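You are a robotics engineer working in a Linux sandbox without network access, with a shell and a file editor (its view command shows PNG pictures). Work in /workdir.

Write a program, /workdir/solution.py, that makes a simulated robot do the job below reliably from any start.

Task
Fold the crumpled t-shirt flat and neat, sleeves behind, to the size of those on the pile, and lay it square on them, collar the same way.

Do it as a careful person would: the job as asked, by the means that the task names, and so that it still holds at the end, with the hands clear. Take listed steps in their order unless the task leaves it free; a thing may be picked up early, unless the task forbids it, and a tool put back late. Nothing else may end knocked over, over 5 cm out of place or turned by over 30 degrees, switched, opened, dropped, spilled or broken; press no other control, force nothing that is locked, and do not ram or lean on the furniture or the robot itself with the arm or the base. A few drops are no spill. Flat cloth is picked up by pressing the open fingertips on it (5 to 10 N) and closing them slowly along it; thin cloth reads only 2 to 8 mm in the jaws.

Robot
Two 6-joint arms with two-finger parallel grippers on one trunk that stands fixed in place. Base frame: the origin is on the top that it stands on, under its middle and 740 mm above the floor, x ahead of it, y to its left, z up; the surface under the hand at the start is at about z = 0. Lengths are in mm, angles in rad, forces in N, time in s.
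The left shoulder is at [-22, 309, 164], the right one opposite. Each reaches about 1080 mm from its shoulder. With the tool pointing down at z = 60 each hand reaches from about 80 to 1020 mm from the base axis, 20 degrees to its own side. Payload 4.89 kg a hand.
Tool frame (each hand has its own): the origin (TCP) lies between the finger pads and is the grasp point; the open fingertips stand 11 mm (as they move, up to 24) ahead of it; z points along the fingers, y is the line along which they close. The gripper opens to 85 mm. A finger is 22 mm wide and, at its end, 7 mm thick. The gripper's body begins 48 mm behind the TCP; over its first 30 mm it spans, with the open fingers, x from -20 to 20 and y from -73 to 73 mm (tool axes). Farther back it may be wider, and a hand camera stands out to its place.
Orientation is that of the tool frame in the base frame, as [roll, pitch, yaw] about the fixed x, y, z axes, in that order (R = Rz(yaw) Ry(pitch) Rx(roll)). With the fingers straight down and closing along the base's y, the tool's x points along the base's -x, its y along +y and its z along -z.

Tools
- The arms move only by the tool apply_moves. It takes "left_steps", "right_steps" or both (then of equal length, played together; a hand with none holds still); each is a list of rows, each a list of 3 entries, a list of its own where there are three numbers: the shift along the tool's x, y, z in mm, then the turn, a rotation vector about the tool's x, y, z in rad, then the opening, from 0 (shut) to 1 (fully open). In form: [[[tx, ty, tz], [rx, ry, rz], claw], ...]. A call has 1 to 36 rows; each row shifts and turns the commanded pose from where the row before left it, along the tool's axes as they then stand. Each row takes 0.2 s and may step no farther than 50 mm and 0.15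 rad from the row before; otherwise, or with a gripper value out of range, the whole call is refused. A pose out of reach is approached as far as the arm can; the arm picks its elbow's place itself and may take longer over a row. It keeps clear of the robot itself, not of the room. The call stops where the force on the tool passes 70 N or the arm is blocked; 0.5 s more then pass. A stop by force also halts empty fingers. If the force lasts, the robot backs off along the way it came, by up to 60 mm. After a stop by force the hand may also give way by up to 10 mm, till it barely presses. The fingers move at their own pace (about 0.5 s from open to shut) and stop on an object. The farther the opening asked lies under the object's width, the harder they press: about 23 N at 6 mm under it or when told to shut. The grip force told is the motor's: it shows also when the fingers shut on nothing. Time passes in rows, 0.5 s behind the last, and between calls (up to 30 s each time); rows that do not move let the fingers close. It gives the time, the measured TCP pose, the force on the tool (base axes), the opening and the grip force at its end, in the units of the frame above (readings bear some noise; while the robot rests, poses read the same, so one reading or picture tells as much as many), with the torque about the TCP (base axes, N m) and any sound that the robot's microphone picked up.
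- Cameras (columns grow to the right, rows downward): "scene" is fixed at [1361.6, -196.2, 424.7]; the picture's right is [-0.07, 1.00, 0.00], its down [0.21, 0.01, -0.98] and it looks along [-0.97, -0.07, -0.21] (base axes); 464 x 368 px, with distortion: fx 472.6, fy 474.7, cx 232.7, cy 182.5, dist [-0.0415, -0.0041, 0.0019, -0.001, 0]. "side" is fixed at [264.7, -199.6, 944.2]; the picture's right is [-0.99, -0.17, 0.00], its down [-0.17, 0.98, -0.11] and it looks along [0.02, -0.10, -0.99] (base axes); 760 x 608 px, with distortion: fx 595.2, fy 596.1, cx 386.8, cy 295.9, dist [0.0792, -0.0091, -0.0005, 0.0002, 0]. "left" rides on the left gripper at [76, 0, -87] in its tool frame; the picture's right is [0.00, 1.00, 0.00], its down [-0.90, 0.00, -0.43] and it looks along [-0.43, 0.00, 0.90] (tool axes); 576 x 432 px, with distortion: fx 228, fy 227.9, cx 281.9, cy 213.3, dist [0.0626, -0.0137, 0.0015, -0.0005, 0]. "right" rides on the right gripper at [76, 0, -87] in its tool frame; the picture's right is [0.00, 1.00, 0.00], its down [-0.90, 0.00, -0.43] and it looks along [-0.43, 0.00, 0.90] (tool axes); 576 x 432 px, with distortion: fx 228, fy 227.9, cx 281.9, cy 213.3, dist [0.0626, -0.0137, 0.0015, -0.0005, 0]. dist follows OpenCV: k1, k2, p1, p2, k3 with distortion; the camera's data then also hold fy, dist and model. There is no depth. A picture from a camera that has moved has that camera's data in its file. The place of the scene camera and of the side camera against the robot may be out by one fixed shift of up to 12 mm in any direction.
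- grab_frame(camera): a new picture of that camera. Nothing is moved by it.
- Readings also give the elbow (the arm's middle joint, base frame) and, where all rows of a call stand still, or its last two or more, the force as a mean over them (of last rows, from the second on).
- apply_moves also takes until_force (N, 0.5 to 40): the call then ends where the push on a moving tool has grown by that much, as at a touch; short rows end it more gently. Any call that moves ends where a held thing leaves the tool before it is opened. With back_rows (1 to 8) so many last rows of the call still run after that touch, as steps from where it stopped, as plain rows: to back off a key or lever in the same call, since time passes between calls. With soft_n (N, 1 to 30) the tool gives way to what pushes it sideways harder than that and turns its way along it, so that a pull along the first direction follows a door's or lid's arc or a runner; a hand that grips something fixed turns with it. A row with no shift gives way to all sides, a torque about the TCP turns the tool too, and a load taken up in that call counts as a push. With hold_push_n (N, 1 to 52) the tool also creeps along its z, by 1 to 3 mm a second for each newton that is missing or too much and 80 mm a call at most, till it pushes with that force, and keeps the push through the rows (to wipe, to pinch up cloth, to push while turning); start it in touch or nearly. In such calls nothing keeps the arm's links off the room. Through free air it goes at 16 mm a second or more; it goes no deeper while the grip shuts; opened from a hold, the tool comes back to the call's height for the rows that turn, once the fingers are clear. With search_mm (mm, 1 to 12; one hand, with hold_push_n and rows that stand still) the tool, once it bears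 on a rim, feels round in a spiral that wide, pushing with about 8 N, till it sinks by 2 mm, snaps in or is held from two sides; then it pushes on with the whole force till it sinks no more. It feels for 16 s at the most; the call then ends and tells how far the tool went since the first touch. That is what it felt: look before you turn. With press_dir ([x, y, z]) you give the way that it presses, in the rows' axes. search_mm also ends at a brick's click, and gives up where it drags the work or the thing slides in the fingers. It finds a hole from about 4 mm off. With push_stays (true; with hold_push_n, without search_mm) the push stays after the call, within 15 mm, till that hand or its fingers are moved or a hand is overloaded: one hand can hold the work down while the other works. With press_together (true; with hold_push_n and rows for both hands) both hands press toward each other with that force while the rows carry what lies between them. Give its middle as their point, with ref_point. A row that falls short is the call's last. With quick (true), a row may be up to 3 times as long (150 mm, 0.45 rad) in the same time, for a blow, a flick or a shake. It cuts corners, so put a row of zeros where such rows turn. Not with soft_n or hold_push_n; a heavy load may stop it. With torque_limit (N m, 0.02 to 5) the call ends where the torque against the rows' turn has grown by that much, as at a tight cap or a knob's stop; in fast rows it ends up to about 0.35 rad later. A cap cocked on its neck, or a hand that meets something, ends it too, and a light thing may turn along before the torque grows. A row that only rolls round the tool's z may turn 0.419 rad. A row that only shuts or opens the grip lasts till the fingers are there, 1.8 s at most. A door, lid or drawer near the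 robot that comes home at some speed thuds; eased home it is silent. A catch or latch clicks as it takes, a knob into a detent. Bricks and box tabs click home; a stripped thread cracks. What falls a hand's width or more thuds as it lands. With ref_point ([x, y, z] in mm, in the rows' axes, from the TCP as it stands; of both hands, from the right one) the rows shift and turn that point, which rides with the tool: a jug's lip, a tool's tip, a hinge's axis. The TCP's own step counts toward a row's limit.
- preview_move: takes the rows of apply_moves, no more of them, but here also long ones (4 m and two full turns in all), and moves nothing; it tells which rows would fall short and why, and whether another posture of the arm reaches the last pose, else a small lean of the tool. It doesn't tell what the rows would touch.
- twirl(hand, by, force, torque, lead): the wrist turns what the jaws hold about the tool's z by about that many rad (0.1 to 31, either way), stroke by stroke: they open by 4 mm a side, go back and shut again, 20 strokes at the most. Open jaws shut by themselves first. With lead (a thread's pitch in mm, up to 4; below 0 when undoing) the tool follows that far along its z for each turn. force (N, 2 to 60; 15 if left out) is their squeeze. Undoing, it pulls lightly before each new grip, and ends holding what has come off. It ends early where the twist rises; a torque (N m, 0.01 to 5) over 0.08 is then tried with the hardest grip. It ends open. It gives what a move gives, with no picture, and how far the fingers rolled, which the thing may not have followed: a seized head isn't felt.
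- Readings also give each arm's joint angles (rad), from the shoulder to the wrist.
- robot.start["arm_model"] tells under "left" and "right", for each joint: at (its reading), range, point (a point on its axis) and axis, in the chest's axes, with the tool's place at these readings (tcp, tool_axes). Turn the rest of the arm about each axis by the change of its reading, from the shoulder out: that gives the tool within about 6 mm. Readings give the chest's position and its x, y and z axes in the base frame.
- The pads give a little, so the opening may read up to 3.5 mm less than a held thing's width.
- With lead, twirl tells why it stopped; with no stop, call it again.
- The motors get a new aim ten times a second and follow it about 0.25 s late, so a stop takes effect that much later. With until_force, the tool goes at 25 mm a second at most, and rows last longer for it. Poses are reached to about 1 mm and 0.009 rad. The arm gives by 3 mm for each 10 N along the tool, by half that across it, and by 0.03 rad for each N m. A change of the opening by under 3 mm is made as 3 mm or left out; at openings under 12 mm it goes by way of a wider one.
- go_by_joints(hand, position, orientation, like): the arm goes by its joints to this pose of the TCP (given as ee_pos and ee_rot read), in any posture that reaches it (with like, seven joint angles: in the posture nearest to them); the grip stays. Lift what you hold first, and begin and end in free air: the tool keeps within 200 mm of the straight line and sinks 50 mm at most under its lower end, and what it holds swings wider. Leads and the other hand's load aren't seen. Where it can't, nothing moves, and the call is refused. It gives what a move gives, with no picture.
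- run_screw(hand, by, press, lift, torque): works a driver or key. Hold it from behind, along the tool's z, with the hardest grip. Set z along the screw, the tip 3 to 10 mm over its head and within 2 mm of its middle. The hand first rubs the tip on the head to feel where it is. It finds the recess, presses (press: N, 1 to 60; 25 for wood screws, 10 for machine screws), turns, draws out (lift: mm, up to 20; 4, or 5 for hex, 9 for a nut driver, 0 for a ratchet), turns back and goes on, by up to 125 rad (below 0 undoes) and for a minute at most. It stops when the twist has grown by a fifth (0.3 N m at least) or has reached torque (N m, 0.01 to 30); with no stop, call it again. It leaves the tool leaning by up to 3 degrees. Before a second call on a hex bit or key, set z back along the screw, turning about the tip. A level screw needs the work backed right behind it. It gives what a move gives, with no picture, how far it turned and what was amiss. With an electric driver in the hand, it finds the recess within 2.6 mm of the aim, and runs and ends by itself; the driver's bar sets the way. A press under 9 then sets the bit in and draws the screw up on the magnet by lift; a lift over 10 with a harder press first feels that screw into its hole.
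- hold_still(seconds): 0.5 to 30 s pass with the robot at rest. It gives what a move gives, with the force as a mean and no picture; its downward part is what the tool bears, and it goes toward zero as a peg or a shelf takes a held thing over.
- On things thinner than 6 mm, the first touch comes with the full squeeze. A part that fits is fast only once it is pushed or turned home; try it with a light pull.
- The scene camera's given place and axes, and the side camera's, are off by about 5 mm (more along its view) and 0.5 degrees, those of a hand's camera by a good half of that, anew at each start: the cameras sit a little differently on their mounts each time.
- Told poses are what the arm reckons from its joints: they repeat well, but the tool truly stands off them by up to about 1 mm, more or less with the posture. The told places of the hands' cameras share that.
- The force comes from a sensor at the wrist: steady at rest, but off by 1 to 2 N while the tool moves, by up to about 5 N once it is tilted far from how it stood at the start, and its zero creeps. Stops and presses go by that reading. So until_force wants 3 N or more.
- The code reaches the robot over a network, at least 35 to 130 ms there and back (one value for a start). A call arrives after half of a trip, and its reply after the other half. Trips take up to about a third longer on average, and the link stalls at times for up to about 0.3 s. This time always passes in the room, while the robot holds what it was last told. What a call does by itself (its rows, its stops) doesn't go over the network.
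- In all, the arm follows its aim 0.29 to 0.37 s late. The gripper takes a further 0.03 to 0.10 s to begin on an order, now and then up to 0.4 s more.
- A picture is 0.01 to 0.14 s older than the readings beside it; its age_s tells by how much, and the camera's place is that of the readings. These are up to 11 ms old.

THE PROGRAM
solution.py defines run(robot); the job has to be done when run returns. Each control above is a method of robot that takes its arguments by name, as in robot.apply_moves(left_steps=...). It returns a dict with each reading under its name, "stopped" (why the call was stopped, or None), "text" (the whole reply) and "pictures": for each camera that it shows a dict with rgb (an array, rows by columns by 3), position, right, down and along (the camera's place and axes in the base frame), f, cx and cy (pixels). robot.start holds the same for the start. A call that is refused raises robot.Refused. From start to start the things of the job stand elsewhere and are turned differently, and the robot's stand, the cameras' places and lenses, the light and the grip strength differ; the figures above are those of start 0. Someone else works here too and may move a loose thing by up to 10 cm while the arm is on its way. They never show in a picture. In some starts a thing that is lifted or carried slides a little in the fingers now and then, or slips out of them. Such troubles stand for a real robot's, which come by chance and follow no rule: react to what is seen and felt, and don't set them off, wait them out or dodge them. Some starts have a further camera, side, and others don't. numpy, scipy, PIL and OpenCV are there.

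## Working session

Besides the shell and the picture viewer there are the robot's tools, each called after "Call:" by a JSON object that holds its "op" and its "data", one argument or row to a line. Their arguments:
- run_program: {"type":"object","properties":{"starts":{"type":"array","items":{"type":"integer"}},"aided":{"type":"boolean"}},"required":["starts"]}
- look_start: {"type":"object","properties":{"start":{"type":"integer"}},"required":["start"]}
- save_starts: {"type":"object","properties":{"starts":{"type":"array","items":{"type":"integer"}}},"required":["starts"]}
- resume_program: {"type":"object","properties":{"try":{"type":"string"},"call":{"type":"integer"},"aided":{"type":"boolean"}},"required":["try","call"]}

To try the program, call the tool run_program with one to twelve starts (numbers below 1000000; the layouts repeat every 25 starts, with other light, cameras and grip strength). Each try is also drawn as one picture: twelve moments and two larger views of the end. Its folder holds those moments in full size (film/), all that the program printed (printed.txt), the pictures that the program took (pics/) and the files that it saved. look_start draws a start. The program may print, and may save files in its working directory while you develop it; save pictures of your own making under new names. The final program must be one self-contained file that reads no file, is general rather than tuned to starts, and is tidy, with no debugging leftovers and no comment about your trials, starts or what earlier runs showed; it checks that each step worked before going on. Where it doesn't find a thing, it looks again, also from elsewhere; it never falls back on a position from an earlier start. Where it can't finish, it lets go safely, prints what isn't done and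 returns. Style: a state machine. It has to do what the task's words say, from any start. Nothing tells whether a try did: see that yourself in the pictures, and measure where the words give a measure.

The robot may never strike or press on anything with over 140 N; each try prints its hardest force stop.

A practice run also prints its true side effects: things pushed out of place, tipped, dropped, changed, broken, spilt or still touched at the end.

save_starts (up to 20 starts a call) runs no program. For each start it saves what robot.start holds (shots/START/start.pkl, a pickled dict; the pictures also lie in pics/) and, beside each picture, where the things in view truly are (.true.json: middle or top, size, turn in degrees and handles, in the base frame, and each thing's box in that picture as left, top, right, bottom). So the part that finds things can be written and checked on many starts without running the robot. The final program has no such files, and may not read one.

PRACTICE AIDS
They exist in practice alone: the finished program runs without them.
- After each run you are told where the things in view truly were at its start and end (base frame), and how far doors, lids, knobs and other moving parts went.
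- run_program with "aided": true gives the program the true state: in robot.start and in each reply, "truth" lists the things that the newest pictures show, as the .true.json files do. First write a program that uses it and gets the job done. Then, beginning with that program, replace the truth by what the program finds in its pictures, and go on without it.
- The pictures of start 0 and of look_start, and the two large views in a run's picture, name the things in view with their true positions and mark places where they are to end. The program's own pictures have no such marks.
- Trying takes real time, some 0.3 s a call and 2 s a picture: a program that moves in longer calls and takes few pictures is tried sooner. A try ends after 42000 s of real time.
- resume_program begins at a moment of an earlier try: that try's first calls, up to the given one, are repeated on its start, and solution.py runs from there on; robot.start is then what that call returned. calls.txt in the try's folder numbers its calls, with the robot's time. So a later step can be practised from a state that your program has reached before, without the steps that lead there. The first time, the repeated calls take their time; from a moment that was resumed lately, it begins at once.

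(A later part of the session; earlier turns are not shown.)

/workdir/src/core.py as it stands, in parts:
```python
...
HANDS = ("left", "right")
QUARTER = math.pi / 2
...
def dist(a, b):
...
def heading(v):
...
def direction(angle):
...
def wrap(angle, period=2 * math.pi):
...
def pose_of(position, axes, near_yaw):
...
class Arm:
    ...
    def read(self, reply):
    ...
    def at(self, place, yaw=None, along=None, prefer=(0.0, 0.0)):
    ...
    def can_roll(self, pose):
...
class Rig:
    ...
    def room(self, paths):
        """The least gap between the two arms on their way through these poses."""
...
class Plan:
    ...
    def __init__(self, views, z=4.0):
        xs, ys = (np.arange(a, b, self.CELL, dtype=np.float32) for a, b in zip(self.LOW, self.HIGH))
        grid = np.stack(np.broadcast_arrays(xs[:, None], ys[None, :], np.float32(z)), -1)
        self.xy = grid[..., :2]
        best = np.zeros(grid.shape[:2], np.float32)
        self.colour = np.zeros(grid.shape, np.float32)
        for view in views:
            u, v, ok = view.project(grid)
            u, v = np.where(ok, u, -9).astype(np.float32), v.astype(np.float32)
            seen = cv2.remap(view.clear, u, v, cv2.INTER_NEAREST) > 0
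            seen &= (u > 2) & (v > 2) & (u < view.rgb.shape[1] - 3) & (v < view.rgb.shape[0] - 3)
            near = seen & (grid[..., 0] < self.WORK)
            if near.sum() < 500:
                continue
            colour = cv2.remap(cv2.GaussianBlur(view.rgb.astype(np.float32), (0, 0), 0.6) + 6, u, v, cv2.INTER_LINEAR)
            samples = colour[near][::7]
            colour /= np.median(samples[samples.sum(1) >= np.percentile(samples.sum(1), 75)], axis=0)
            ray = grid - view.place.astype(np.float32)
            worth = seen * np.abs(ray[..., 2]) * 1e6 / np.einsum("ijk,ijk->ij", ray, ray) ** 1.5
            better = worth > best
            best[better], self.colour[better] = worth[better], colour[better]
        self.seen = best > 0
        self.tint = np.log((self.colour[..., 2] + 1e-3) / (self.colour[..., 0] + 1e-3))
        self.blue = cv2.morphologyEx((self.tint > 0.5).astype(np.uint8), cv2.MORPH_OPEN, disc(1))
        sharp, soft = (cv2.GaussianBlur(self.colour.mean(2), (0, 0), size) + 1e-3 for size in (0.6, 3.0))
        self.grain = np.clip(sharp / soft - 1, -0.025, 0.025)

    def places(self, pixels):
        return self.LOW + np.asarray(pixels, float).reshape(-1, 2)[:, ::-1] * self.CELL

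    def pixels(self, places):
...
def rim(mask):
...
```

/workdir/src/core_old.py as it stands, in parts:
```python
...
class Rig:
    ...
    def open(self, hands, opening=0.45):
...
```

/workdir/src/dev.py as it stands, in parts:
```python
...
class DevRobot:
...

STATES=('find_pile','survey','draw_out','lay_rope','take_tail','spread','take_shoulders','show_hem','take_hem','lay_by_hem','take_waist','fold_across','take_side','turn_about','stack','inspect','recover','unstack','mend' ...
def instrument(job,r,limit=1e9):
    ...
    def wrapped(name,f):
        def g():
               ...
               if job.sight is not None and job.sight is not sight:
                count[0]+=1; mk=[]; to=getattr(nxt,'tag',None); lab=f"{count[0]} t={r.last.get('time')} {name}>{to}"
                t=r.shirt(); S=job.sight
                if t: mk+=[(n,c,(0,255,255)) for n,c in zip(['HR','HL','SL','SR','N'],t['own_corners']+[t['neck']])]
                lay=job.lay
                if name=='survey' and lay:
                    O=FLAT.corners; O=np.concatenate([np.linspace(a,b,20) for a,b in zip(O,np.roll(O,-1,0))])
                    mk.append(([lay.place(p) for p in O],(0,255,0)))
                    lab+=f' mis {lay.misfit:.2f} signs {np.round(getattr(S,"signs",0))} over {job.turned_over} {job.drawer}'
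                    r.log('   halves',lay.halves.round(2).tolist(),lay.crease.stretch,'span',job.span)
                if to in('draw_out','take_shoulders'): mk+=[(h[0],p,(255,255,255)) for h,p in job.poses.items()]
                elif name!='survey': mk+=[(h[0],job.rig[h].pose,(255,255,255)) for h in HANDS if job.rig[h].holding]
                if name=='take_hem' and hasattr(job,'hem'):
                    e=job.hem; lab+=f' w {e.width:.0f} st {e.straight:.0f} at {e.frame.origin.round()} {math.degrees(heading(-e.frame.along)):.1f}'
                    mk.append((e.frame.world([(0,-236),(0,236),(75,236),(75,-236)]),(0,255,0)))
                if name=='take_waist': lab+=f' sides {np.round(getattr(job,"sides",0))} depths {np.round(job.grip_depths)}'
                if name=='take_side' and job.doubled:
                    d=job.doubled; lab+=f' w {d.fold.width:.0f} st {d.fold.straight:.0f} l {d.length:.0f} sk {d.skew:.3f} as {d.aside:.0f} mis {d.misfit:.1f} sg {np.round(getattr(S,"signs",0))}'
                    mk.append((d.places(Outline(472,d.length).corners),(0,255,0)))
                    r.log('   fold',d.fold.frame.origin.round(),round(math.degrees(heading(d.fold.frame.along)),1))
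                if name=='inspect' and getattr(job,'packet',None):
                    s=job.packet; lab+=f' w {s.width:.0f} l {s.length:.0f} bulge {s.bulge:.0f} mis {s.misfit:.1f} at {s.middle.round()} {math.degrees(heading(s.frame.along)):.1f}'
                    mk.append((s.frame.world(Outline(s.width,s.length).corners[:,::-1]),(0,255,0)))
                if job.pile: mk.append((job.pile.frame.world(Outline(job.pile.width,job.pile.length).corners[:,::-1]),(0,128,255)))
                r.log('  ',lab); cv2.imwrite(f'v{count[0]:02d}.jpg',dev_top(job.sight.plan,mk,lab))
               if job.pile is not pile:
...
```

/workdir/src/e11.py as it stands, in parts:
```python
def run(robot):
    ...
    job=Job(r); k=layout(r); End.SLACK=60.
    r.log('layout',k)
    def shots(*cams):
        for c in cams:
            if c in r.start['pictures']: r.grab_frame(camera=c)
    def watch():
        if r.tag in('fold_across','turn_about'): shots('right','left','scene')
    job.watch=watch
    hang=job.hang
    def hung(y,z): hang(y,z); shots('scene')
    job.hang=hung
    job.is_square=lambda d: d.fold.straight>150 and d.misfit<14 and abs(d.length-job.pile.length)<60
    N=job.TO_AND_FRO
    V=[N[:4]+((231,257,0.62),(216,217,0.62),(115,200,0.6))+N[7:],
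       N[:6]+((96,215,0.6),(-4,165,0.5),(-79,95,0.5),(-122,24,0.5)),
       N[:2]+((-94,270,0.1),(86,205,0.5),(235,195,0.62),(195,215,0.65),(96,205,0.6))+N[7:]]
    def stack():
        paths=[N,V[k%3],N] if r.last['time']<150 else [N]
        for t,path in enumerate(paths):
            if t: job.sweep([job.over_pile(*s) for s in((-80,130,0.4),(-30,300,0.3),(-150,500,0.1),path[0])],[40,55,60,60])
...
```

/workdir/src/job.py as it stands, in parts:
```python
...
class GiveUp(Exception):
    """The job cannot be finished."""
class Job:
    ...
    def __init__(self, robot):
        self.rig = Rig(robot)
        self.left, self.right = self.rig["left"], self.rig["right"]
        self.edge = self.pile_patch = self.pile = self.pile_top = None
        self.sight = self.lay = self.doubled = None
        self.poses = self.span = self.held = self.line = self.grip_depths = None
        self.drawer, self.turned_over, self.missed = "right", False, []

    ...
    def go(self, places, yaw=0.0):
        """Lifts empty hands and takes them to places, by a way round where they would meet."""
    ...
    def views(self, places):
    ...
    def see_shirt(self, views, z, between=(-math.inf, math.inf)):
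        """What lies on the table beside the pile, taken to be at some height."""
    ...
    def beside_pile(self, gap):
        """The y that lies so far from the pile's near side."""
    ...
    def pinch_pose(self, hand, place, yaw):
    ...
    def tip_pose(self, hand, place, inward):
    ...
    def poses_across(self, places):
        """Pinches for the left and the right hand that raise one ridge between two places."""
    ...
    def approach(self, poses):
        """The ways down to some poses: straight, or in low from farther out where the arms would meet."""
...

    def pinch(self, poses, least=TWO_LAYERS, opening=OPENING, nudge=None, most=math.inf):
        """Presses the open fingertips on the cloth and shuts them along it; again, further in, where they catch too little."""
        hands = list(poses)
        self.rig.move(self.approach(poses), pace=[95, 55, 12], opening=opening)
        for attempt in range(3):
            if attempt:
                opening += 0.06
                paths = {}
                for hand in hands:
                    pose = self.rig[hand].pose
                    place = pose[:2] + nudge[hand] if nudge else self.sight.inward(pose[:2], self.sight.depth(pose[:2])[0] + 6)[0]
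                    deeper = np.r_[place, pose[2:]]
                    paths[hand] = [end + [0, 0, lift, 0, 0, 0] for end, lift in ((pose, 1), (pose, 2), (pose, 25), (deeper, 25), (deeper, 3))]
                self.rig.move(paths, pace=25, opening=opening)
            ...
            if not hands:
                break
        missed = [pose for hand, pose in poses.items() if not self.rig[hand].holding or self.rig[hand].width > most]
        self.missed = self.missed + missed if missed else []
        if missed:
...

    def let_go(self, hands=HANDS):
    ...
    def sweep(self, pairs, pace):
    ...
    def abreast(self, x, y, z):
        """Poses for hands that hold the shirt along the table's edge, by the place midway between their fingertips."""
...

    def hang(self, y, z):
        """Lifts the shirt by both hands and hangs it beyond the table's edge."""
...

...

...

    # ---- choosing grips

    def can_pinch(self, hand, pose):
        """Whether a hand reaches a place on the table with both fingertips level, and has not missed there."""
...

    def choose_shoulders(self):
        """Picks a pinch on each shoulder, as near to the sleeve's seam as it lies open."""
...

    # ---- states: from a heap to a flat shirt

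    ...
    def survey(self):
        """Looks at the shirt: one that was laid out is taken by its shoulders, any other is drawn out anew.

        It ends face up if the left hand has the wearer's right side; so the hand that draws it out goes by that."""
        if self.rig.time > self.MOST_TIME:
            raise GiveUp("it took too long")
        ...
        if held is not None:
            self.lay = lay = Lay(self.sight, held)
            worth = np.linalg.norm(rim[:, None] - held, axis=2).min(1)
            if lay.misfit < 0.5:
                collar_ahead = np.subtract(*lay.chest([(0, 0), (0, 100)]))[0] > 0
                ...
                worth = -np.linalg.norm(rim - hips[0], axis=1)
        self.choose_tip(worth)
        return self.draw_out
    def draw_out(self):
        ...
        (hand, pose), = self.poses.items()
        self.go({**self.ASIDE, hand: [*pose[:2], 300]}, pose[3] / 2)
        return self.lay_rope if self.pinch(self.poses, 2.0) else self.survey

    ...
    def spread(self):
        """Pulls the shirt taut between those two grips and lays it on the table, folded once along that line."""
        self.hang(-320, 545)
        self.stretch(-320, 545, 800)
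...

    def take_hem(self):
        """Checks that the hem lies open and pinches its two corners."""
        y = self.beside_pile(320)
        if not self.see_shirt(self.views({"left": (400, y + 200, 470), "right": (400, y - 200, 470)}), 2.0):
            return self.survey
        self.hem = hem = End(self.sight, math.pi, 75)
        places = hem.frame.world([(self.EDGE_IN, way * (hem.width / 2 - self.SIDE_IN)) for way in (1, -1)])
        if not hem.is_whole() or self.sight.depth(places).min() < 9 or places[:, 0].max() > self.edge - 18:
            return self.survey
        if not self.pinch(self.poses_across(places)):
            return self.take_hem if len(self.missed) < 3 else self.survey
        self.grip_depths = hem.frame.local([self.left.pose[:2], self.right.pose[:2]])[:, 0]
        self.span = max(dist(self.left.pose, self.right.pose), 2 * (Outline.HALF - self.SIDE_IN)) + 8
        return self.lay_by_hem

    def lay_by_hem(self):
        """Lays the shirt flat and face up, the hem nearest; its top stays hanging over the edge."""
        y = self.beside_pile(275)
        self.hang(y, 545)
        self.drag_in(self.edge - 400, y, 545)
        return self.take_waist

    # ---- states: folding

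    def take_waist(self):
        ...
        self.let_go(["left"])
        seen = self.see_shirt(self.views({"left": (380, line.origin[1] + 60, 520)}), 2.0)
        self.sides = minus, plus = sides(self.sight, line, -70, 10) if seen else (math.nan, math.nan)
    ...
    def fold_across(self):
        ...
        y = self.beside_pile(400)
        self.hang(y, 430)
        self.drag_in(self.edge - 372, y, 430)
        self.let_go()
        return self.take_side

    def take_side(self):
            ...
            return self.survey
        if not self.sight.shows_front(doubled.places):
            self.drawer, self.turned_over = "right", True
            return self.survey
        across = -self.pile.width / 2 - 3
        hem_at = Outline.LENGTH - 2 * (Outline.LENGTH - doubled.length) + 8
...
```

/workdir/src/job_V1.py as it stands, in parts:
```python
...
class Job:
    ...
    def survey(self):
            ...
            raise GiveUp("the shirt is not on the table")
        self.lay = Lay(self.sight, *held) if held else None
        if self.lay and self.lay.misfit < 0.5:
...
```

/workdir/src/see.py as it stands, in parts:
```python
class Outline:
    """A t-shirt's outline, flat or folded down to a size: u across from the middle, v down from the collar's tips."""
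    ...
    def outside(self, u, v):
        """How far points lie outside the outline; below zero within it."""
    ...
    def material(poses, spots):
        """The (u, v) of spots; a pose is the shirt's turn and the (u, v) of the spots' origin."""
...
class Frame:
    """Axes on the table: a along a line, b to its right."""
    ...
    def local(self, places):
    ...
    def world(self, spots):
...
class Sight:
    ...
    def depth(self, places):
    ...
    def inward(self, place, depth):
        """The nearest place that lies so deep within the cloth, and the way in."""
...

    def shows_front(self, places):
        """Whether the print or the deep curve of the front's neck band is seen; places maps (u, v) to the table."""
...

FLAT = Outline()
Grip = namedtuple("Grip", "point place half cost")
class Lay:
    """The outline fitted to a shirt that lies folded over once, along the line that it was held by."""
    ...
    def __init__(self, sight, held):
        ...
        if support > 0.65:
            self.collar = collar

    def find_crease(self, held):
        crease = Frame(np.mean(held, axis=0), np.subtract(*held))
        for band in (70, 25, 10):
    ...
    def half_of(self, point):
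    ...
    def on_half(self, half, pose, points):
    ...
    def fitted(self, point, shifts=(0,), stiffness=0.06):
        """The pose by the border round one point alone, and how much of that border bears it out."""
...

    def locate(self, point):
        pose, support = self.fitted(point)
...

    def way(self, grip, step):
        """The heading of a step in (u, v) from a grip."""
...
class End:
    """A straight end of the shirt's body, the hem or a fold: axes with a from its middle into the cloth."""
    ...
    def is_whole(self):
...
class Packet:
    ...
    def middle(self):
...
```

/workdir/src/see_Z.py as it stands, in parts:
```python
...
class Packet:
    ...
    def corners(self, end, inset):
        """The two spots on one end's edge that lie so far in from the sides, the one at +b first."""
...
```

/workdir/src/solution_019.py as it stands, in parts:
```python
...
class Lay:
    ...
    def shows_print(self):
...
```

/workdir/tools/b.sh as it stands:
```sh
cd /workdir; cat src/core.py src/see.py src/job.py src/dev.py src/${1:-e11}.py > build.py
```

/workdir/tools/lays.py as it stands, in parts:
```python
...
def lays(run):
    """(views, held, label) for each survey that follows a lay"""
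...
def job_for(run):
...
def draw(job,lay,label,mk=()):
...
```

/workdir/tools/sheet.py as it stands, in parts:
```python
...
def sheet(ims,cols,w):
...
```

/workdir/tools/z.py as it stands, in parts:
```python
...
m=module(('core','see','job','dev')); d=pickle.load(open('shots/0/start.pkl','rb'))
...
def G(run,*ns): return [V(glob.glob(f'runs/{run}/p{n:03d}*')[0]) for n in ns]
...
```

View /workdir/view/a.png

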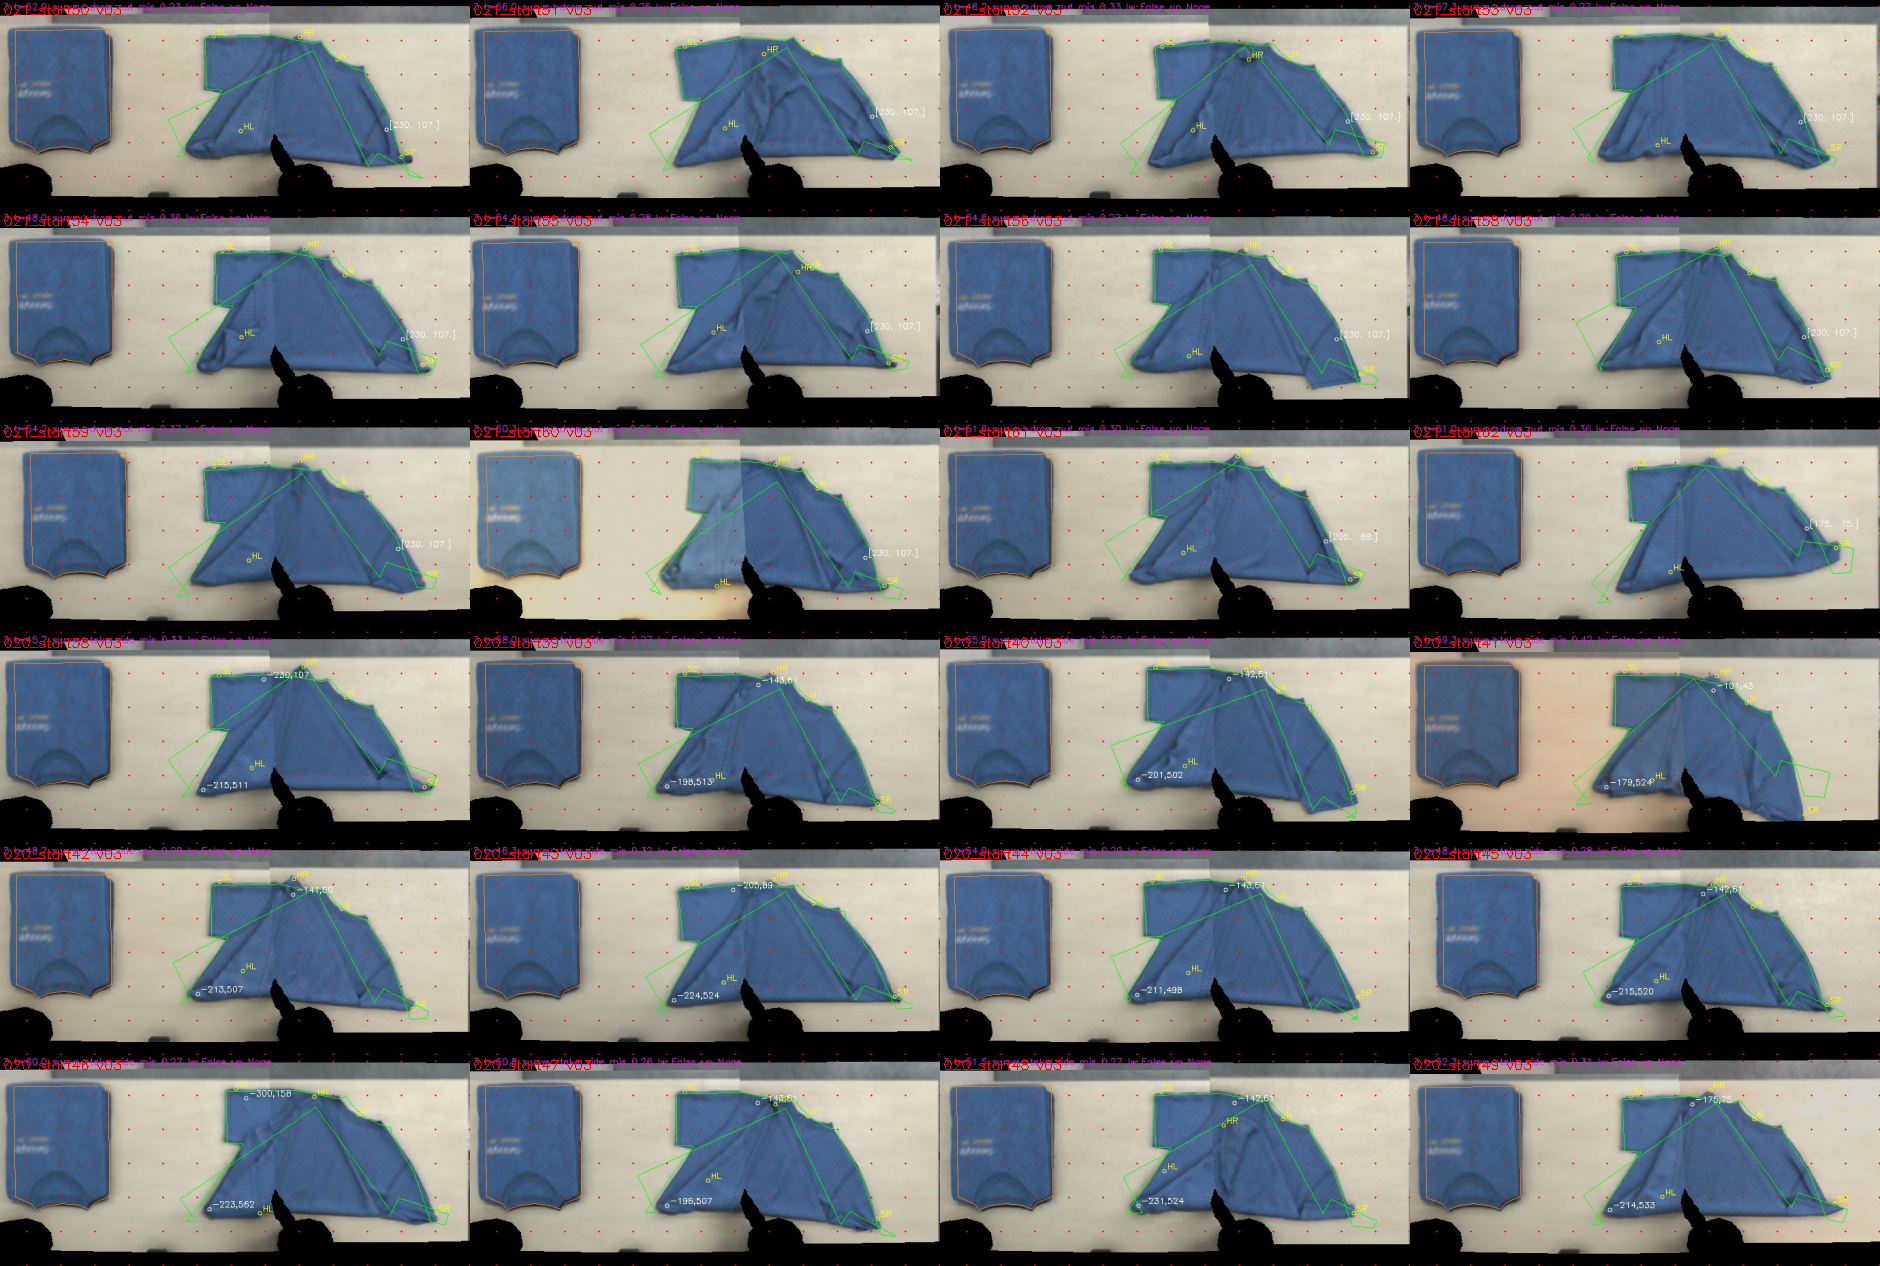

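```bash
cd /workdir; for n in 66 69 71; do echo == $n; grep -v pic runs/022_start$n/log.txt | awk '/3 t=/{f=1} f' | head -12 | cut -c1-200; done; echo == 73;  grep -v pic runs/022_start73/log.txt | awk '/5 t=/{f=1} f' | cut -c1-200; echo == 74;  grep -v pic runs/022_start74/log.txt | awk '/5 t=/{f=1} f' | cut -c1-200
```

```text
== 66
   3 t=55.1 survey>draw_out mis 0.38 signs [  14. 2424.] over False right
-- draw_out at call 28
#29 [ 1840] t=57.7 draw_out n=5  L[419 300 447] w36.0 F[0.1 -0.1 -0.2] R[440 -389 299] w36.0 F[-0.2 -0.6 1.1] 
#30 [ 1876] t=59.6 draw_out n=6  L[419 300 447] w36.0 F[-0.3 0.2 -0.1] R[440 -390 29] w36.0 F[0.2 -0.5 0.9] 
#31 [ 2358] t=67.8 draw_out n=9 push L[419 300 447] w36.0 F[-0.4 -0.1 -0.1] R[441 -390 29] w6.5 F[-0.4 -0.4 7.0] 
-- lay_rope at call 31
#32 [ 2538] t=71.3 lay_rope n=14  L[419 300 447] w36.0 F[-0.3 -0.1 -0.2] R[439 -149 857] w3.1 F[1.1 -2.2 -2.8] 
#33 [ 2663] t=74.2 lay_rope n=11  L[379 -59 497] w36.0 F[-0.3 0.2 0.0] R[404 -500 417] w3.1 F[0.4 0.6 -0.2] 
-- take_tail at call 33
#35 [ 2722] t=75.5 take_tail n=1  L[379 -59 497] w36.0 F[-0.4 0.0 0.0] R[404 -500 417] w36.0 F[0.5 0.3 0.6] 
-- survey at call 35
#36 [ 2769] t=77.5 survey n=6  L[299 -79 557] w36.0 F[0.2 0.2 0.2] R[329 -579 557] w36.0 F[0.2 -0.3 0.4] 
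== 69
   3 t=53.2 survey>draw_out mis 0.27 signs [  11. 2328.] over False right
-- draw_out at call 28
#29 [ 1927] t=55.7 draw_out n=5  L[420 300 448] w35.6 F[0.2 -0.3 -0.1] R[443 -374 298] w36.1 F[-0.5 0.9 0.6] 
#30 [ 1960] t=57.6 draw_out n=6  L[420 300 448] w35.6 F[-0.4 -0.5 0.1] R[442 -374 28] w36.1 F[-0.4 1.1 1.6] 
#31 [ 2127] t=60.4 draw_out n=9 push L[420 300 448] w35.6 F[-0.2 -0.6 0.1] R[443 -374 28] w3.7 F[-0.4 -0.3 6.5] 
-- lay_rope at call 31
#32 [ 2299] t=63.9 lay_rope n=14  L[420 300 448] w35.6 F[-0.5 -0.2 -0.1] R[441 -151 858] w3.2 F[0.3 3.5 -2.3] 
#33 [ 2442] t=66.8 lay_rope n=11  L[380 -60 497] w35.6 F[-0.1 0.3 0.5] R[404 -500 418] w2.8 F[0.3 0.8 0.5] 
-- take_tail at call 33
#35 [ 2509] t=68.2 take_tail n=1  L[380 -60 497] w35.6 F[-0.2 0.4 0.2] R[405 -500 418] w35.6 F[0.7 1.0 1.0] 
-- survey at call 35
#36 [ 2577] t=70.2 survey n=6  L[300 -79 557] w35.6 F[0.0 -0.3 0.1] R[329 -581 557] w35.6 F[0.3 1.1 0.0] 
== 71
   3 t=54.4 survey>draw_out mis 0.26 signs [   7. 2092.] over False left
-- draw_out at call 28
#29 [ 2016] t=57.2 draw_out n=5  L[436 -337 296] w36.0 F[0.6 -0.1 0.1] R[428 -620 329] w36.0 F[-0.3 0.5 0.6] 
#30 [ 2045] t=59.2 draw_out n=6  L[436 -338 27] w36.0 F[0.2 -0.2 1.8] R[428 -620 329] w36.0 F[-0.3 0.5 0.6] 
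#31 [ 2206] t=62.2 draw_out n=9 push L[436 -338 27] w4.0 F[-0.4 0.9 7.5] R[428 -620 329] w36.0 F[-0.5 0.5 0.6] 
-- lay_rope at call 31
#32 [ 2388] t=65.8 lay_rope n=14  L[440 -199 856] w3.5 F[1.5 2.1 0.5] R[428 -620 329] w36.0 F[-0.4 0.6 0.6] 
#33 [ 2524] t=68.5 lay_rope n=10  L[315 81 416] w3.5 F[-0.2 0.2 -0.5] R[378 -470 498] w36.0 F[-0.2 0.5 0.0] 
-- take_tail at call 33
#35 [ 2601] t=69.9 take_tail n=1  L[315 81 416] w35.5 F[-0.1 0.2 0.8] R[378 -470 498] w36.0 F[-0.4 0.5 0.1] 
-- survey at call 35
#36 [ 2654] t=71.9 survey n=6  L[300 -79 556] w35.5 F[0.4 0.2 -0.5] R[327 -580 558] w36.0 F[-0.2 1.0 -0.1] 
== 73
   5 t=92.7 survey>take_shoulders mis 0.43 signs [   4. 1724.] over False right
-- take_shoulders at call 45
#46 [ 3696] t=97.8 take_shoulders n=16  L[243 -18 27] w35.6 F[0.1 0.0 0.5] R[390 -234 29] w36.1 F[0.8 0.2 1.6] 
#47 [ 3900] t=101.9 take_shoulders n=9 push L[244 -18 28] w4.4 F[-1.0 -0.1 7.4] R[391 -234 27] w2.9 F[-0.7 -0.3 6.0] 
-- show_hem at call 47
#48 [ 4028] t=104.6 show_hem n=10  L[602 45 571] w3.5 F[-1.0 0.1 -0.8] R[609 -372 568] w2.9 F[-0.4 0.3 -1.0] 
#50 [ 4292] t=110.9 show_hem n=26  L[235 44 83] w3.5 F[-0.3 -0.2 0.8] R[247 -372 85] w2.9 F[-0.4 0.2 0.9] 
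#51 [ 4331] t=112.1 show_hem n=1  L[235 44 83] w35.6 F[-0.5 0.0 0.6] R[247 -372 85] w35.6 F[-0.7 0.0 1.1] 
-- take_hem at call 51
#52 [ 4349] t=114.6 take_hem n=9  L[399 36 468] w35.6 F[-0.1 0.1 -0.5] R[399 -364 467] w35.6 F[0.1 0.3 -0.4] 
   6 t=114.6 take_hem>survey w 481 st 28 at [ 357. -184.] 0.0
-- survey at call 54
#55 [ 4357] t=117.3 survey n=3  L[299 -79 557] w35.6 F[0.1 0.6 -0.1] R[330 -580 557] w35.6 F[0.0 0.8 0.4] 
   7 t=117.3 survey>draw_out
END Enough()
Tue Dec 29 21:47:37 2026
== 74
   5 t=98.6 survey>take_shoulders mis 0.23 signs 0 over False right
-- take_shoulders at call 45
#46 [ 3923] t=103.1 take_shoulders n=9  L[265 -150 27] w35.5 F[-0.1 0.0 0.8] R[506 -448 28] w36.0 F[0.2 0.7 0.3] 
#47 [ 4270] t=111.2 take_shoulders n=9 push L[265 -150 26] w5.5 F[0.0 -0.6 7.1] R[506 -448 27] w4.0 F[0.0 0.1 7.3] 
#48 [ 4333] t=113.2 take_shoulders n=1  L[265 -150 27] w36.0 F[0.1 0.0 0.4] R[506 -448 28] w35.5 F[0.8 0.7 -0.1] 
-- survey at call 48
#49 [ 4355] t=115.8 survey n=9  L[298 -80 558] w36.0 F[-0.3 0.2 -0.2] R[330 -579 557] w35.5 F[0.3 0.0 0.3] 
   halves [[1.0, 70.0, 340.0], [1.0, 74.0, 330.0]] 0.97 span 386.2317819485361
   6 t=115.8 survey>draw_out mis 0.22 signs [4. 0.] over True right
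END Enough()
Tue Dec 29 21:48:25 2026
```

```bash
cd /workdir; cp src/job.py src/job_N1.py; cp src/see.py src/see_N1.py; python - <<'E'
s=open('src/see.py').read()
a=s.index('    def shows_front'); b=s.index('FLAT = Outline()')
s=s[:a]+'''    def shows_print(self, places):
        """Whether the print on the chest is seen; places maps (u, v) to the table."""
        chest = cv2.fillConvexPoly(np.zeros_like(self.cloth), self.plan.pixels(places([(-130, 120), (130, 120), (130, 260), (-130, 260)])), 1)
        return ((chest > 0) & (self.gap < -8) & (self.plan.tint < 0.5) & self.plan.seen).sum() * self.plan.CELL ** 2 > 100


'''+s[b:]
s=s.replace('''            self.collar = collar

''','''            self.collar = collar
        self.right_side = self.find_right_side()

''')
a=s.index('    def locate'); b=s.index('    def way(')
s=s[:a]+'''    def clear(self, place, half):
        """How far a place on one half lies outside the other."""
        return FLAT.outside(*FLAT.material(self.halves[1 - half], self.crease.local(place) * self.MIRROR[1 - half]))[0, 0]

    def grip(self, point):
        """A pinch at a point of the shirt, if nothing but that part of it would be caught."""
        pose, support = self.fitted(point)
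        place, half = self.place(point, pose), self.half_of(point)
        clear = self.clear(place, half)
        if self.crease.local(place)[0, 1] < 40 or clear < 4 or support < 0.35 or self.sight.depth(place)[0] < 4:
            return None
        return Grip(np.array(point, float), place, half, 60 * max(0.0, 0.7 - support) + 1.2 * max(0.0, 26 - clear))

    def hem_corner(self, side):
        """The tip of one of the hem's corners, if it sticks out."""
        point = np.array([side * Outline.HALF, Outline.LENGTH])
        half = self.half_of(point)
        guess, within = self.on_half(half, self.halves[half], [point, point - [side, 1]])
        near = self.sight.rim[np.linalg.norm(self.sight.rim - guess, axis=1) < 100]
        if len(near) == 0:
            return None
        tip = near[np.argmax(near @ (guess - within))]
        return Grip(point, tip, half, 0.0) if dist(tip, guess) < 85 else None

    def find_right_side(self):
        """The sign of u on the wearer's right; 0 if the place of the print may be covered."""
        neck, below, aside = self.chest([(0, 0), (0, 1), (1, 0)])
        if_front = np.sign(np.linalg.det([neck - below, aside - neck]))
        if self.sight.shows_print(self.chest):
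            return if_front
        half = self.half_of(Outline.NECK)
        return -if_front * all(self.clear(place, half) > 0 for place in self.chest([(-60, 190), (60, 190)]))

'''+s[b:]
open('src/see.py','w').write(s)

s=open('src/core.py').read()
a=s.index('        sharp, soft ='); b=s.index('    def places(self, pixels)')
s=s[:a]+'\n'+s[b:]
open('src/core.py','w').write(s)

s=open('src/job.py').read()
s=s.replace('self.drawer, self.turned_over, self.missed = "right", False, []','self.missed = []')
s=s.replace(', nudge=None, most=math.inf):',', nudge=None):').replace(' or self.rig[hand].width > most]',']')
a=s.index('    def hang(self'); b=s.index('    # ---- choosing grips')
s=s[:a]+'''    def lane(self):
        """The y for laying the shirt down well to the left, yet clear of the pile and of the right arm's base."""
        return min(60, self.beside_pile(60), self.right.base[1] - 170 + self.span) - self.span / 2

    def hang(self, x, y, z):
        """Lifts the shirt by both hands."""
        hung = self.abreast(x, y, z)
        rise = [arm.at([*(0.75 * arm.pose[:2] + 0.25 * pose[:2]), max(arm.pose[2], 260)], 0.75 * arm.pose[3] - 0.25 * QUARTER)
                for arm, pose in zip((self.left, self.right), hung)]
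        self.sweep([rise, hung], 75)

    def hang_taut(self, y, z, steps, most):
        """Lifts the shirt, draws the hands apart over the table until it is taut, and takes it out beyond the edge."""
        self.hang(self.edge - 110, y, z)
        for _ in range(8):
            tension = (self.right.force - self.left.force)[1] / 2
            if tension < 11 and (tension > 3.0 or self.span > most - 5):
                break
            self.span += -30 if tension >= 11 else min(np.interp(tension, [1.0, 2.6], steps), most - self.span)
            self.sweep([self.abreast(self.edge - 110, y, z)], 48)
        self.sweep([self.abreast(self.edge + 65, y, z)], 48)

    def drag_in(self, x, y, z):
        """Lowers the hanging shirt beside the table and drags it in over the edge, to lie flat behind the hands."""
        way = (self.edge + 85, z - 80), (self.edge + 65, 44), (x + 90, 18), (x + 20, 12), (x, 11)
        self.sweep([self.abreast(ahead, y, height) for ahead, height in way], [70, 70, 50, 24, 10])

'''+s[b:]
a=s.index('    def choose_shoulders'); b=s.index('    # ---- states: from a heap')
s=s[:a]+'''    def choose_pair(self, pair, ridges):
        """Whether the left and the right hand can take two grips at once, so that the shirt ends face up."""
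        if pair[0].point[0] * self.lay.right_side < 0 or pair[0].place[1] < pair[1].place[1] + 100:
            return False
        self.poses = {}
        for hand, grip, ridge in zip(HANDS, pair, ridges):
            yaw = wrap(ridge + QUARTER, math.pi) - QUARTER
            poses = (self.pinch_pose(hand, grip.place, yaw + turn) for turn in (0, 0.35, -0.35, 0.7, -0.7, 1.05, -1.05))
            self.poses[hand] = next((pose for pose in poses if self.can_pinch(hand, pose)), None)
        return all(pose is not None for pose in self.poses.values()) and self.rig.room(self.approach(self.poses)) > 25

    def choose_corners(self):
        """Picks a pinch in each corner of the hem, if both lie open."""
        tips = [self.lay.hem_corner(side) for side in (1, -1)]
        if not all(tips) or not -75 < dist(tips[0].place, tips[1].place) - 2 * Outline.HALF < 25:
            return False
        tips.sort(key=lambda tip: -tip.place[1])
        pair = [tip._replace(place=np.minimum(self.sight.inward(tip.place, 20)[0], (self.edge - 20, math.inf))) for tip in tips]
        if any(self.lay.clear(grip.place, grip.half) < 6 or self.sight.depth(grip.place)[0] < 9 for grip in pair):
            return False
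        along = tips[1].place - tips[0].place
        self.hem = Frame(tips[0].place, along[::-1] * [1, -1])
        return self.choose_pair(pair, [heading(along)] * 2)

    def choose_shoulders(self):
        """Picks a pinch on each shoulder, as near to the sleeve's seam as it lies open."""
        lay = self.lay
        points = [(u, Outline.top(u) + depth) for depth in (23, 48, 75) for u in (205, 175, 140, 230, 260, 300)]
        grips = [[grip for grip in (lay.grip((side * u, v)) for u, v in points) if grip and grip.place[0] < self.edge - 18]
                 for side in (1, -1)]
        pairs = [sorted((one, other), key=lambda grip: -grip.place[1]) for one in grips[0] for other in grips[1]]
        for pair in sorted(pairs, key=lambda pair: sum(grip.cost + 0.3 * dist(np.abs(grip.point), points[0]) for grip in pair))[:20]:
            if self.choose_pair(pair, [lay.way(grip, (1, 0.3 * np.sign(grip.point[0]))) for grip in pair]):
                self.span = dist(pair[0].point, pair[1].point) + 6
                self.drop = Outline.LENGTH - (pair[0].point[1] + pair[1].point[1]) / 2
                return True
        return False

    def choose_side(self):
        """Picks a pinch on a hip or else on a sleeve: on the wearer's right for the left hand, or the other way round."""
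        for u, v in ((213, 530), (213, 480), (213, 575), (305, 235), (325, 190), (280, 265), (270, 160)):
            for grip in filter(None, (self.lay.grip((side * u, v)) for side in (1, -1))):
                to_left = grip.point[0] * self.lay.right_side or grip.place[1] - self.sight.middle[1]
                if self.choose_pinch("left" if to_left > 0 else "right", grip.place, self.lay.way(grip, (1, 0))):
                    return True
        return False

    def choose_pinch(self, hand, place, ridge):
        poses = (self.tip_pose(hand, place, ridge + turn) for turn in (0, 0.5, -0.5, 1.0, -1.0))
        self.poses = {hand: next((pose for pose in poses if self.can_pinch(hand, pose)), None)}
        return self.poses[hand] is not None

    def choose_tip(self, worth):
        """Picks the place of the cloth's rim that is worth most."""
        for hand in HANDS[::-1]:
            for place in self.sight.rim[np.argsort(-worth)][::12]:
                if self.choose_pinch(hand, *self.sight.inward(place, 26)):
                    return
        raise GiveUp("the shirt lies out of reach")

'''+s[b:]
a=s.index('        """Looks at the shirt: one that'); b=s.index('        if self.rig.time > self.MOST_TIME')
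s=s[:a]+'''        """Looks at the shirt and picks the best grips that lie open."""
'''+s[b:]
a=s.index('            if lay.misfit < 0.5:'); b=s.index('        self.choose_tip(worth)')
s=s[:a]+'''            if self.lay.misfit < 0.5:
                if self.choose_corners():
                    return self.take_corners
                if self.choose_shoulders():
                    return self.take_shoulders
                if self.choose_side():
                    return self.draw_out
'''+s[b:]
s=s.replace('self.lay = lay = Lay(','self.lay = Lay(')
s=s.replace('''        self.go({**self.ASIDE, hand: [*pose[:2], 300]}, pose[3] / 2)
''','''        aside = {"left": self.ASIDE["left"], "right": np.minimum(self.ASIDE["right"], [math.inf, pose[1] - 420, math.inf])}
        self.go({**aside, hand: [*pose[:2], 300]}, pose[3] / 2)
''')
a=s.index('        self.hang(-320, 545)'); b=s.index('    def take_hem')
s=s[:a]+'''        self.hang_taut(-300, 545, (48, 22), 800)
        self.drag_in(self.edge - 392, self.lane(), 545)
        self.put_down()
        return self.survey

    def put_down(self):
        self.held = np.array([self.left.tips[:2], self.right.tips[:2]])
        self.let_go()

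    def look_again(self):
        """After a missed pinch the shirt still lies as it was laid."""
        self.held = self.lay.crease.world(self.lay.held)
        return self.survey

    def take_corners(self):
        """Pinches the hem's corners where they stick out."""
        return self.lay_by_hem if self.pinch(self.poses) else self.look_again()

    def take_shoulders(self):
        """Pinches both shoulders."""
        return self.show_hem if self.pinch(self.poses) else self.look_again()

    def show_hem(self):
        """Hangs the shirt by its shoulders, draws all of it on to the table, and puts its top down short of the hem."""
        y, top = self.lane(), self.drop - 105
        self.hang(self.edge + 65, y, self.drop)
        way = ((85, self.drop - 80), (60, 230), (-220, 200), (-370, top - 5), (-372, top), (-365, 200), (-345, 60))
        self.sweep([self.abreast(self.edge + x, y, z) for x, z in way], [70, 70, 52, 40, 3, 50, 50])
        self.let_go()
        return self.take_hem

'''+s[b:]
a=s.index('    def take_hem'); b=s.index('    # ---- states: folding')
s=s[:a]+'''    def take_hem(self):
        """Checks that the hem lies open and pinches its two corners."""
        y = self.lane()
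        if not self.see_shirt(self.views({"left": (400, y + 200, 470), "right": (400, y - 200, 470)}), 2.0):
            return self.survey
        end = End(self.sight, math.pi, 60)
        self.hem = end.frame
        places = self.hem.world([(self.EDGE_IN, way * (end.width / 2 - self.SIDE_IN)) for way in (1, -1)])
        if not end.is_whole() or self.sight.depth(places).min() < 9 or places[:, 0].max() > self.edge - 18:
            return self.survey
        if self.pinch(self.poses_across(places)):
            return self.lay_by_hem
        return self.take_hem if len(self.missed) < 3 else self.survey

    def lay_by_hem(self):
        """Lays the shirt flat and face up, the hem nearest; its top stays hanging over the edge."""
        y = self.beside_pile(275)
        self.grip_depths = self.hem.local([self.left.pose[:2], self.right.pose[:2]])[:, 0]
        self.span = dist(self.left.pose, self.right.pose) + 4
        self.hang_taut(y, 680, (18, 10), 2 * Outline.HALF)
        self.drag_in(self.edge - 400, y, 680)
        return self.take_waist

'''+s[b:]
s=s.replace('''        self.hang(y, 430)
        self.drag_in(self.edge - 372, y, 430)
        self.let_go()
''','''        self.hang(self.edge + 65, y, 430)
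        self.drag_in(self.edge - 372, y, 430)
        self.put_down()
''')
s=s.replace('''        if not self.sight.shows_front(doubled.places):
            self.drawer, self.turned_over = "right", True
            return self.survey
''','''        if not self.sight.shows_print(doubled.places):
            self.held = None
            return self.survey
''')
s=s.replace('self.held = self.line = self.grip_depths = None','self.drop = self.held = self.hem = self.line = self.grip_depths = None')
s=s.replace("self.views({\"left\": (380, line.origin[1] + 60, 520)})","self.views({\"left\": (320, line.origin[1] + 60, 520)})")
open('src/job.py','w').write(s)

s=open('src/dev.py').read()
s=s.replace("'take_shoulders','show_hem'","'take_corners','take_shoulders','show_hem'")
s=s.replace("""f' mis {lay.misfit:.2f} signs {np.round(getattr(S,"signs",0))} over {job.turned_over} {job.drawer}'""","""f' mis {lay.misfit:.2f} right {lay.right_side}'""")
s=s.replace("if to in('draw_out','take_shoulders')","if to in('draw_out','take_shoulders','take_corners')")
s=s.replace("""if name=='take_hem' and hasattr(job,'hem'):
                    e=job.hem;""","""if name in('take_hem','take_waist'):
                    e=End(S,math.pi*(name=='take_hem'),60);""")
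s=s.replace(""" sg {np.round(getattr(S,"signs",0))}'""","'")
open('src/dev.py','w').write(s)
s=open('src/e11.py').read()
s=s.replace("""    hang=job.hang
    def hung(y,z): hang(y,z); shots('scene')
    job.hang=hung
""","""    drag=job.drag_in
    def dragged(*a):
        if r.tag!='spread': shots('scene')
        drag(*a)
        if r.tag=='lay_by_hem': shots('scene','side')
    job.drag_in=dragged
""")
open('src/e11.py','w').write(s)
E
grep -n "grain\|sample(" src/core.py src/see.py src/job.py | head -20; sh tools/b.sh; cat tools/lib.py | head -30
cat > tools/t33.py <<'E'
exec(open('tools/lays.py').read())
ims=[]
for run in sys.argv[1:]:
    job=job_for(run)
    for pics,ends,lab in lays(run):
        vs=G(run,*pics); job.see_shirt(vs,4.0)
        for a in job.rig.arm.values(): a.read(vs[1].state); a.pose=m.pose_of(a.position,a.turn,0.)
        # as if laid 85 mm further left and 15 further in
        job.left.base=np.array([60+15,420-85,164.]); job.edge=job.edge
        job.lay=lay=m.Lay(job.sight,ends); job.missed=[]
        cp=job.can_pinch
        job.can_pinch=lambda h,p,cp=cp: cp(h,p+[0,0,0,0,0,0]) if h=='right' else (p[0]<job.edge-18 and p[1]>-485 and np.linalg.norm(p[4:])<0.62 and abs(p[4:]@m.direction(p[3]+m.QUARTER))<0.1 and job.left.can_roll(p))
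        how='bad' if lay.misfit>=0.5 else 'corners' if job.choose_corners() else 'shoulders' if job.choose_shoulders() else 'side' if job.choose_side() else 'none'
        job.can_pinch=cp
        t=[t for t in vs[1].state['truth'] if 'neck' in t][0]
        tips=[lay.hem_corner(s) for s in(1,-1)]
        mk=[(n,c,(0,255,255)) for n,c in zip(['HR','HL','SL','SR','N'],t['own_corners']+[t['neck']])]
        if how not in('bad','none'): mk+=[(h[0],p,(255,255,255)) for h,p in job.poses.items()]
        print(run,lab[:12],how,round(lay.misfit,2),'right',lay.right_side,'tips',[g.place.round().tolist() if g else None for g in tips],round(m.dist(tips[0].place,tips[1].place)) if all(tips) else '', [round(float(lay.clear(job.sight.inward(g.place,20)[0],g.half))) for g in tips if g],{h:p.round(2).tolist() for h,p in job.poses.items()} if how=='corners' else '', job.hem.local([p[:2] for p in job.poses.values()]).round().tolist() if how=='corners' else '')
        ims.append(draw(job,lay,f'{run[-2:]} {how} {lay.right_side}',mk))
from sheet import sheet
cv2.imwrite('view/a.png',sheet(ims,4,500))
E
python tools/t33.py $(cd runs; ls -d 022_*)
```

```text
src/core.py:331:    def sample(self, image, places):
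src/see.py:71:        self.border = self.rim[plan.sample(cv2.erode(known | cloth, disc(3)), self.rim) > 0]
src/see.py:75:        return -self.plan.sample(self.gap, places)
import sys,pickle,glob,cv2,re,types,time,numpy as np
sys.path.insert(0,'/workdir/tools')
from sheet import sheet
def module(parts=('core','see','job')):
    m=types.ModuleType('m'); exec(compile(''.join(open(f'/workdir/src/{p}.py').read() for p in parts),'/tmp/m.py','exec'),m.__dict__)
    open('/tmp/m.py','w').write(''.join(open(f'/workdir/src/{p}.py').read() for p in parts)); return m
def loadp(f):
    p=pickle.load(open(f,'rb'))
    if 'png' in p: p['rgb']=cv2.imdecode(p['png'],1)
    return p
def loadview(f,mod):
    p=loadp(f); st=p['state']
    arms={h:mod.Arm(h,st) for h in mod.HANDS}
    v=mod.View(p,p['camera'],arms); v.state=st; v.arms=arms
    return v
def top(plan,marks=(),scale=1.0,label='',box=(0,620,-900,250),gain=1.0,im=None):
    im=np.clip(plan.colour*[215,208,190]*gain,0,255).astype('u1') if im is None else im
    i0,i1=[int((x-plan.LOW[0])/2) for x in box[:2]]; j0,j1=[int((y-plan.LOW[1])/2) for y in box[2:]]
    im=im[i0:i1,j0:j1][::-1,::-1,::-1].copy()
    im=cv2.resize(im,None,fx=scale,fy=scale,interpolation=cv2.INTER_AREA if scale<1 else cv2.INTER_CUBIC)
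    def px(p): return (int(((box[3]-p[1])/2-0.5)*scale),int(((box[1]-p[0])/2-0.5)*scale))
    for x in range(-300,1000,100):
        for y in range(-1100,800,100): cv2.circle(im,px((x,y)),1,(0,0,255),-1)
        cv2.putText(im,str(x),(2,px((x,0))[1]+3),0,0.33,(0,200,255),1)
    for y in range(-1100,800,100): cv2.putText(im,str(y),(px((0,y))[0]-12,im.shape[0]-3),0,0.33,(0,200,255),1)
    for m in marks:
        if isinstance(m[0],str):
            c=m[2] if len(m)>2 else (0,255,255)
            cv2.circle(im,px(m[1]),3,c,1); cv2.putText(im,m[0],(px(m[1])[0]+4,px(m[1])[1]-3),0,0.4,c,1)
        else:
022_start63 3 t=58.0 sur corners 0.38 right 1.0 tips [[542.0, -432.0], [280.0, -782.0]] 437 [41, 80] {'left': [514.0, -438.0, 30.0, -2.21, 0.0, 0.0], 'right': [276.0, -756.0, 30.0, -2.21, 0.0, 0.0]} [[19.0, -22.0], [19.0, -419.0]]
022_start63 5 t=100.1 su bad 0.73 right 1.0 tips [[552.0, -374.0], None]  [147]  
022_start64 3 t=60.2 sur corners 0.26 right 1.0 tips [[552.0, -416.0], [302.0, -760.0]] 425 [65, 145] {'left': [526.0, -424.0, 30.0, -2.2, 0.0, 0.0], 'right': [294.0, -736.0, 30.0, -2.2, 0.0, 0.0]} [[16.0, -22.0], [21.0, -411.0]]
022_start64 5 t=98.2 sur bad 0.57 right -0.0 tips [[158.0, -38.0], [502.0, -334.0]] 454 [34, 14]  
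022_start65 3 t=52.2 sur corners 0.25 right 1.0 tips [[526.0, -400.0], [298.0, -756.0]] 423 [10, 103] {'left': [500.0, -404.0, 30.0, -2.14, 0.0, 0.0], 'right': [292.0, -730.0, 30.0, -2.14, 0.0, 0.0]} [[20.0, -17.0], [19.0, -404.0]]
022_start65 5 t=102.5 su shoulders 0.23 right 0.0 tips [[118.0, -740.0], [504.0, -500.0]] 455 [-22, -18]  
022_start66 3 t=55.1 sur corners 0.38 right 1.0 tips [[542.0, -440.0], [278.0, -786.0]] 435 [30, 89] {'left': [512.0, -442.0, 30.0, -2.22, 0.0, 0.0], 'right': [278.0, -760.0, 30.0, -2.22, 0.0, 0.0]} [[23.0, -20.0], [16.0, -415.0]]
022_start68 3 t=51.4 sur corners 0.31 right 1.0 tips [[540.0, -410.0], [276.0, -802.0]] 473 [34, 117] {'left': [514.0, -418.0, 30.0, -2.16, 0.0, 0.0], 'right': [274.0, -774.0, 30.0, -2.16, 0.0, 0.0]} [[17.0, -21.0], [17.0, -451.0]]
022_start68 5 t=89.8 sur bad 0.59 right 1.0 tips [[554.0, -448.0], None]  [75]  
022_start69 3 t=53.2 sur corners 0.28 right 1.0 tips [[550.0, -424.0], [292.0, -734.0]] 403 [40, 96] {'left': [520.0, -428.0, 30.0, -2.26, 0.0, 0.0], 'right': [290.0, -710.0, 30.0, -2.26, 0.0, 0.0]} [[21.0, -22.0], [17.0, -386.0]]
022_start69 6 t=118.0 su shoulders 0.29 right -0.0 tips [[144.0, -100.0], [518.0, -328.0]] 438 [-44, 4]  
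022_start70 3 t=48.6 sur side 0.37 right 1.0 tips [[510.0, -492.0], [262.0, -866.0]] 449 [-6, 64]  
022_start70 6 t=123.4 su side 0.35 right -0.0 tips [[130.0, -164.0], [486.0, -358.0]] 405 [0, 20]  
022_start71 3 t=54.4 sur corners 0.26 right 1.0 tips [[526.0, -412.0], [288.0, -782.0]] 440 [7, 87] {'left': [498.0, -418.0, 30.0, -2.14, 0.0, 0.0], 'right': [282.0, -756.0, 30.0, -2.14, 0.0, 0.0]} [[20.0, -20.0], [19.0, -421.0]]
022_start71 6 t=113.2 su side 0.35 right 0.0 tips [[550.0, -260.0], None]  [72]  
022_start72 3 t=54.6 sur corners 0.31 right 1.0 tips [[534.0, -442.0], [276.0, -786.0]] 430 [42, 121] {'left': [508.0, -444.0, 30.0, -2.21, 0.0, 0.0], 'right': [272.0, -758.0, 30.0, -2.21, 0.0, 0.0]} [[20.0, -17.0], [20.0, -410.0]]
022_start72 5 t=96.9 sur shoulders 0.18 right 1.0 tips [[168.0, -18.0], [508.0, -374.0]] 492 [18, -22]  
022_start73 3 t=52.5 sur corners 0.23 right -1.0 tips [[234.0, -732.0], [536.0, -438.0]] 421 [104, 35] {'left': [508.0, -438.0, 30.0, -2.37, 0.0, 0.0], 'right': [236.0, -706.0, 30.0, -2.37, 0.0, 0.0]} [[20.0, -20.0], [17.0, -402.0]]
022_start73 5 t=92.7 sur shoulders 0.42 right -1.0 tips [None, [496.0, -550.0]]  [112]  
022_start74 3 t=51.8 sur corners 0.34 right -0.0 tips [[518.0, -430.0], [296.0, -776.0]] 411 [45, 69] {'left': [490.0, -434.0, 30.0, -2.14, 0.0, 0.0], 'right': [288.0, -752.0, 30.0, -2.14, 0.0, 0.0]} [[21.0, -18.0], [20.0, -395.0]]
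022_start74 5 t=98.6 sur shoulders 0.23 right -0.0 tips [[500.0, -320.0], [276.0, -782.0]] 513 [-18, 73]  
```

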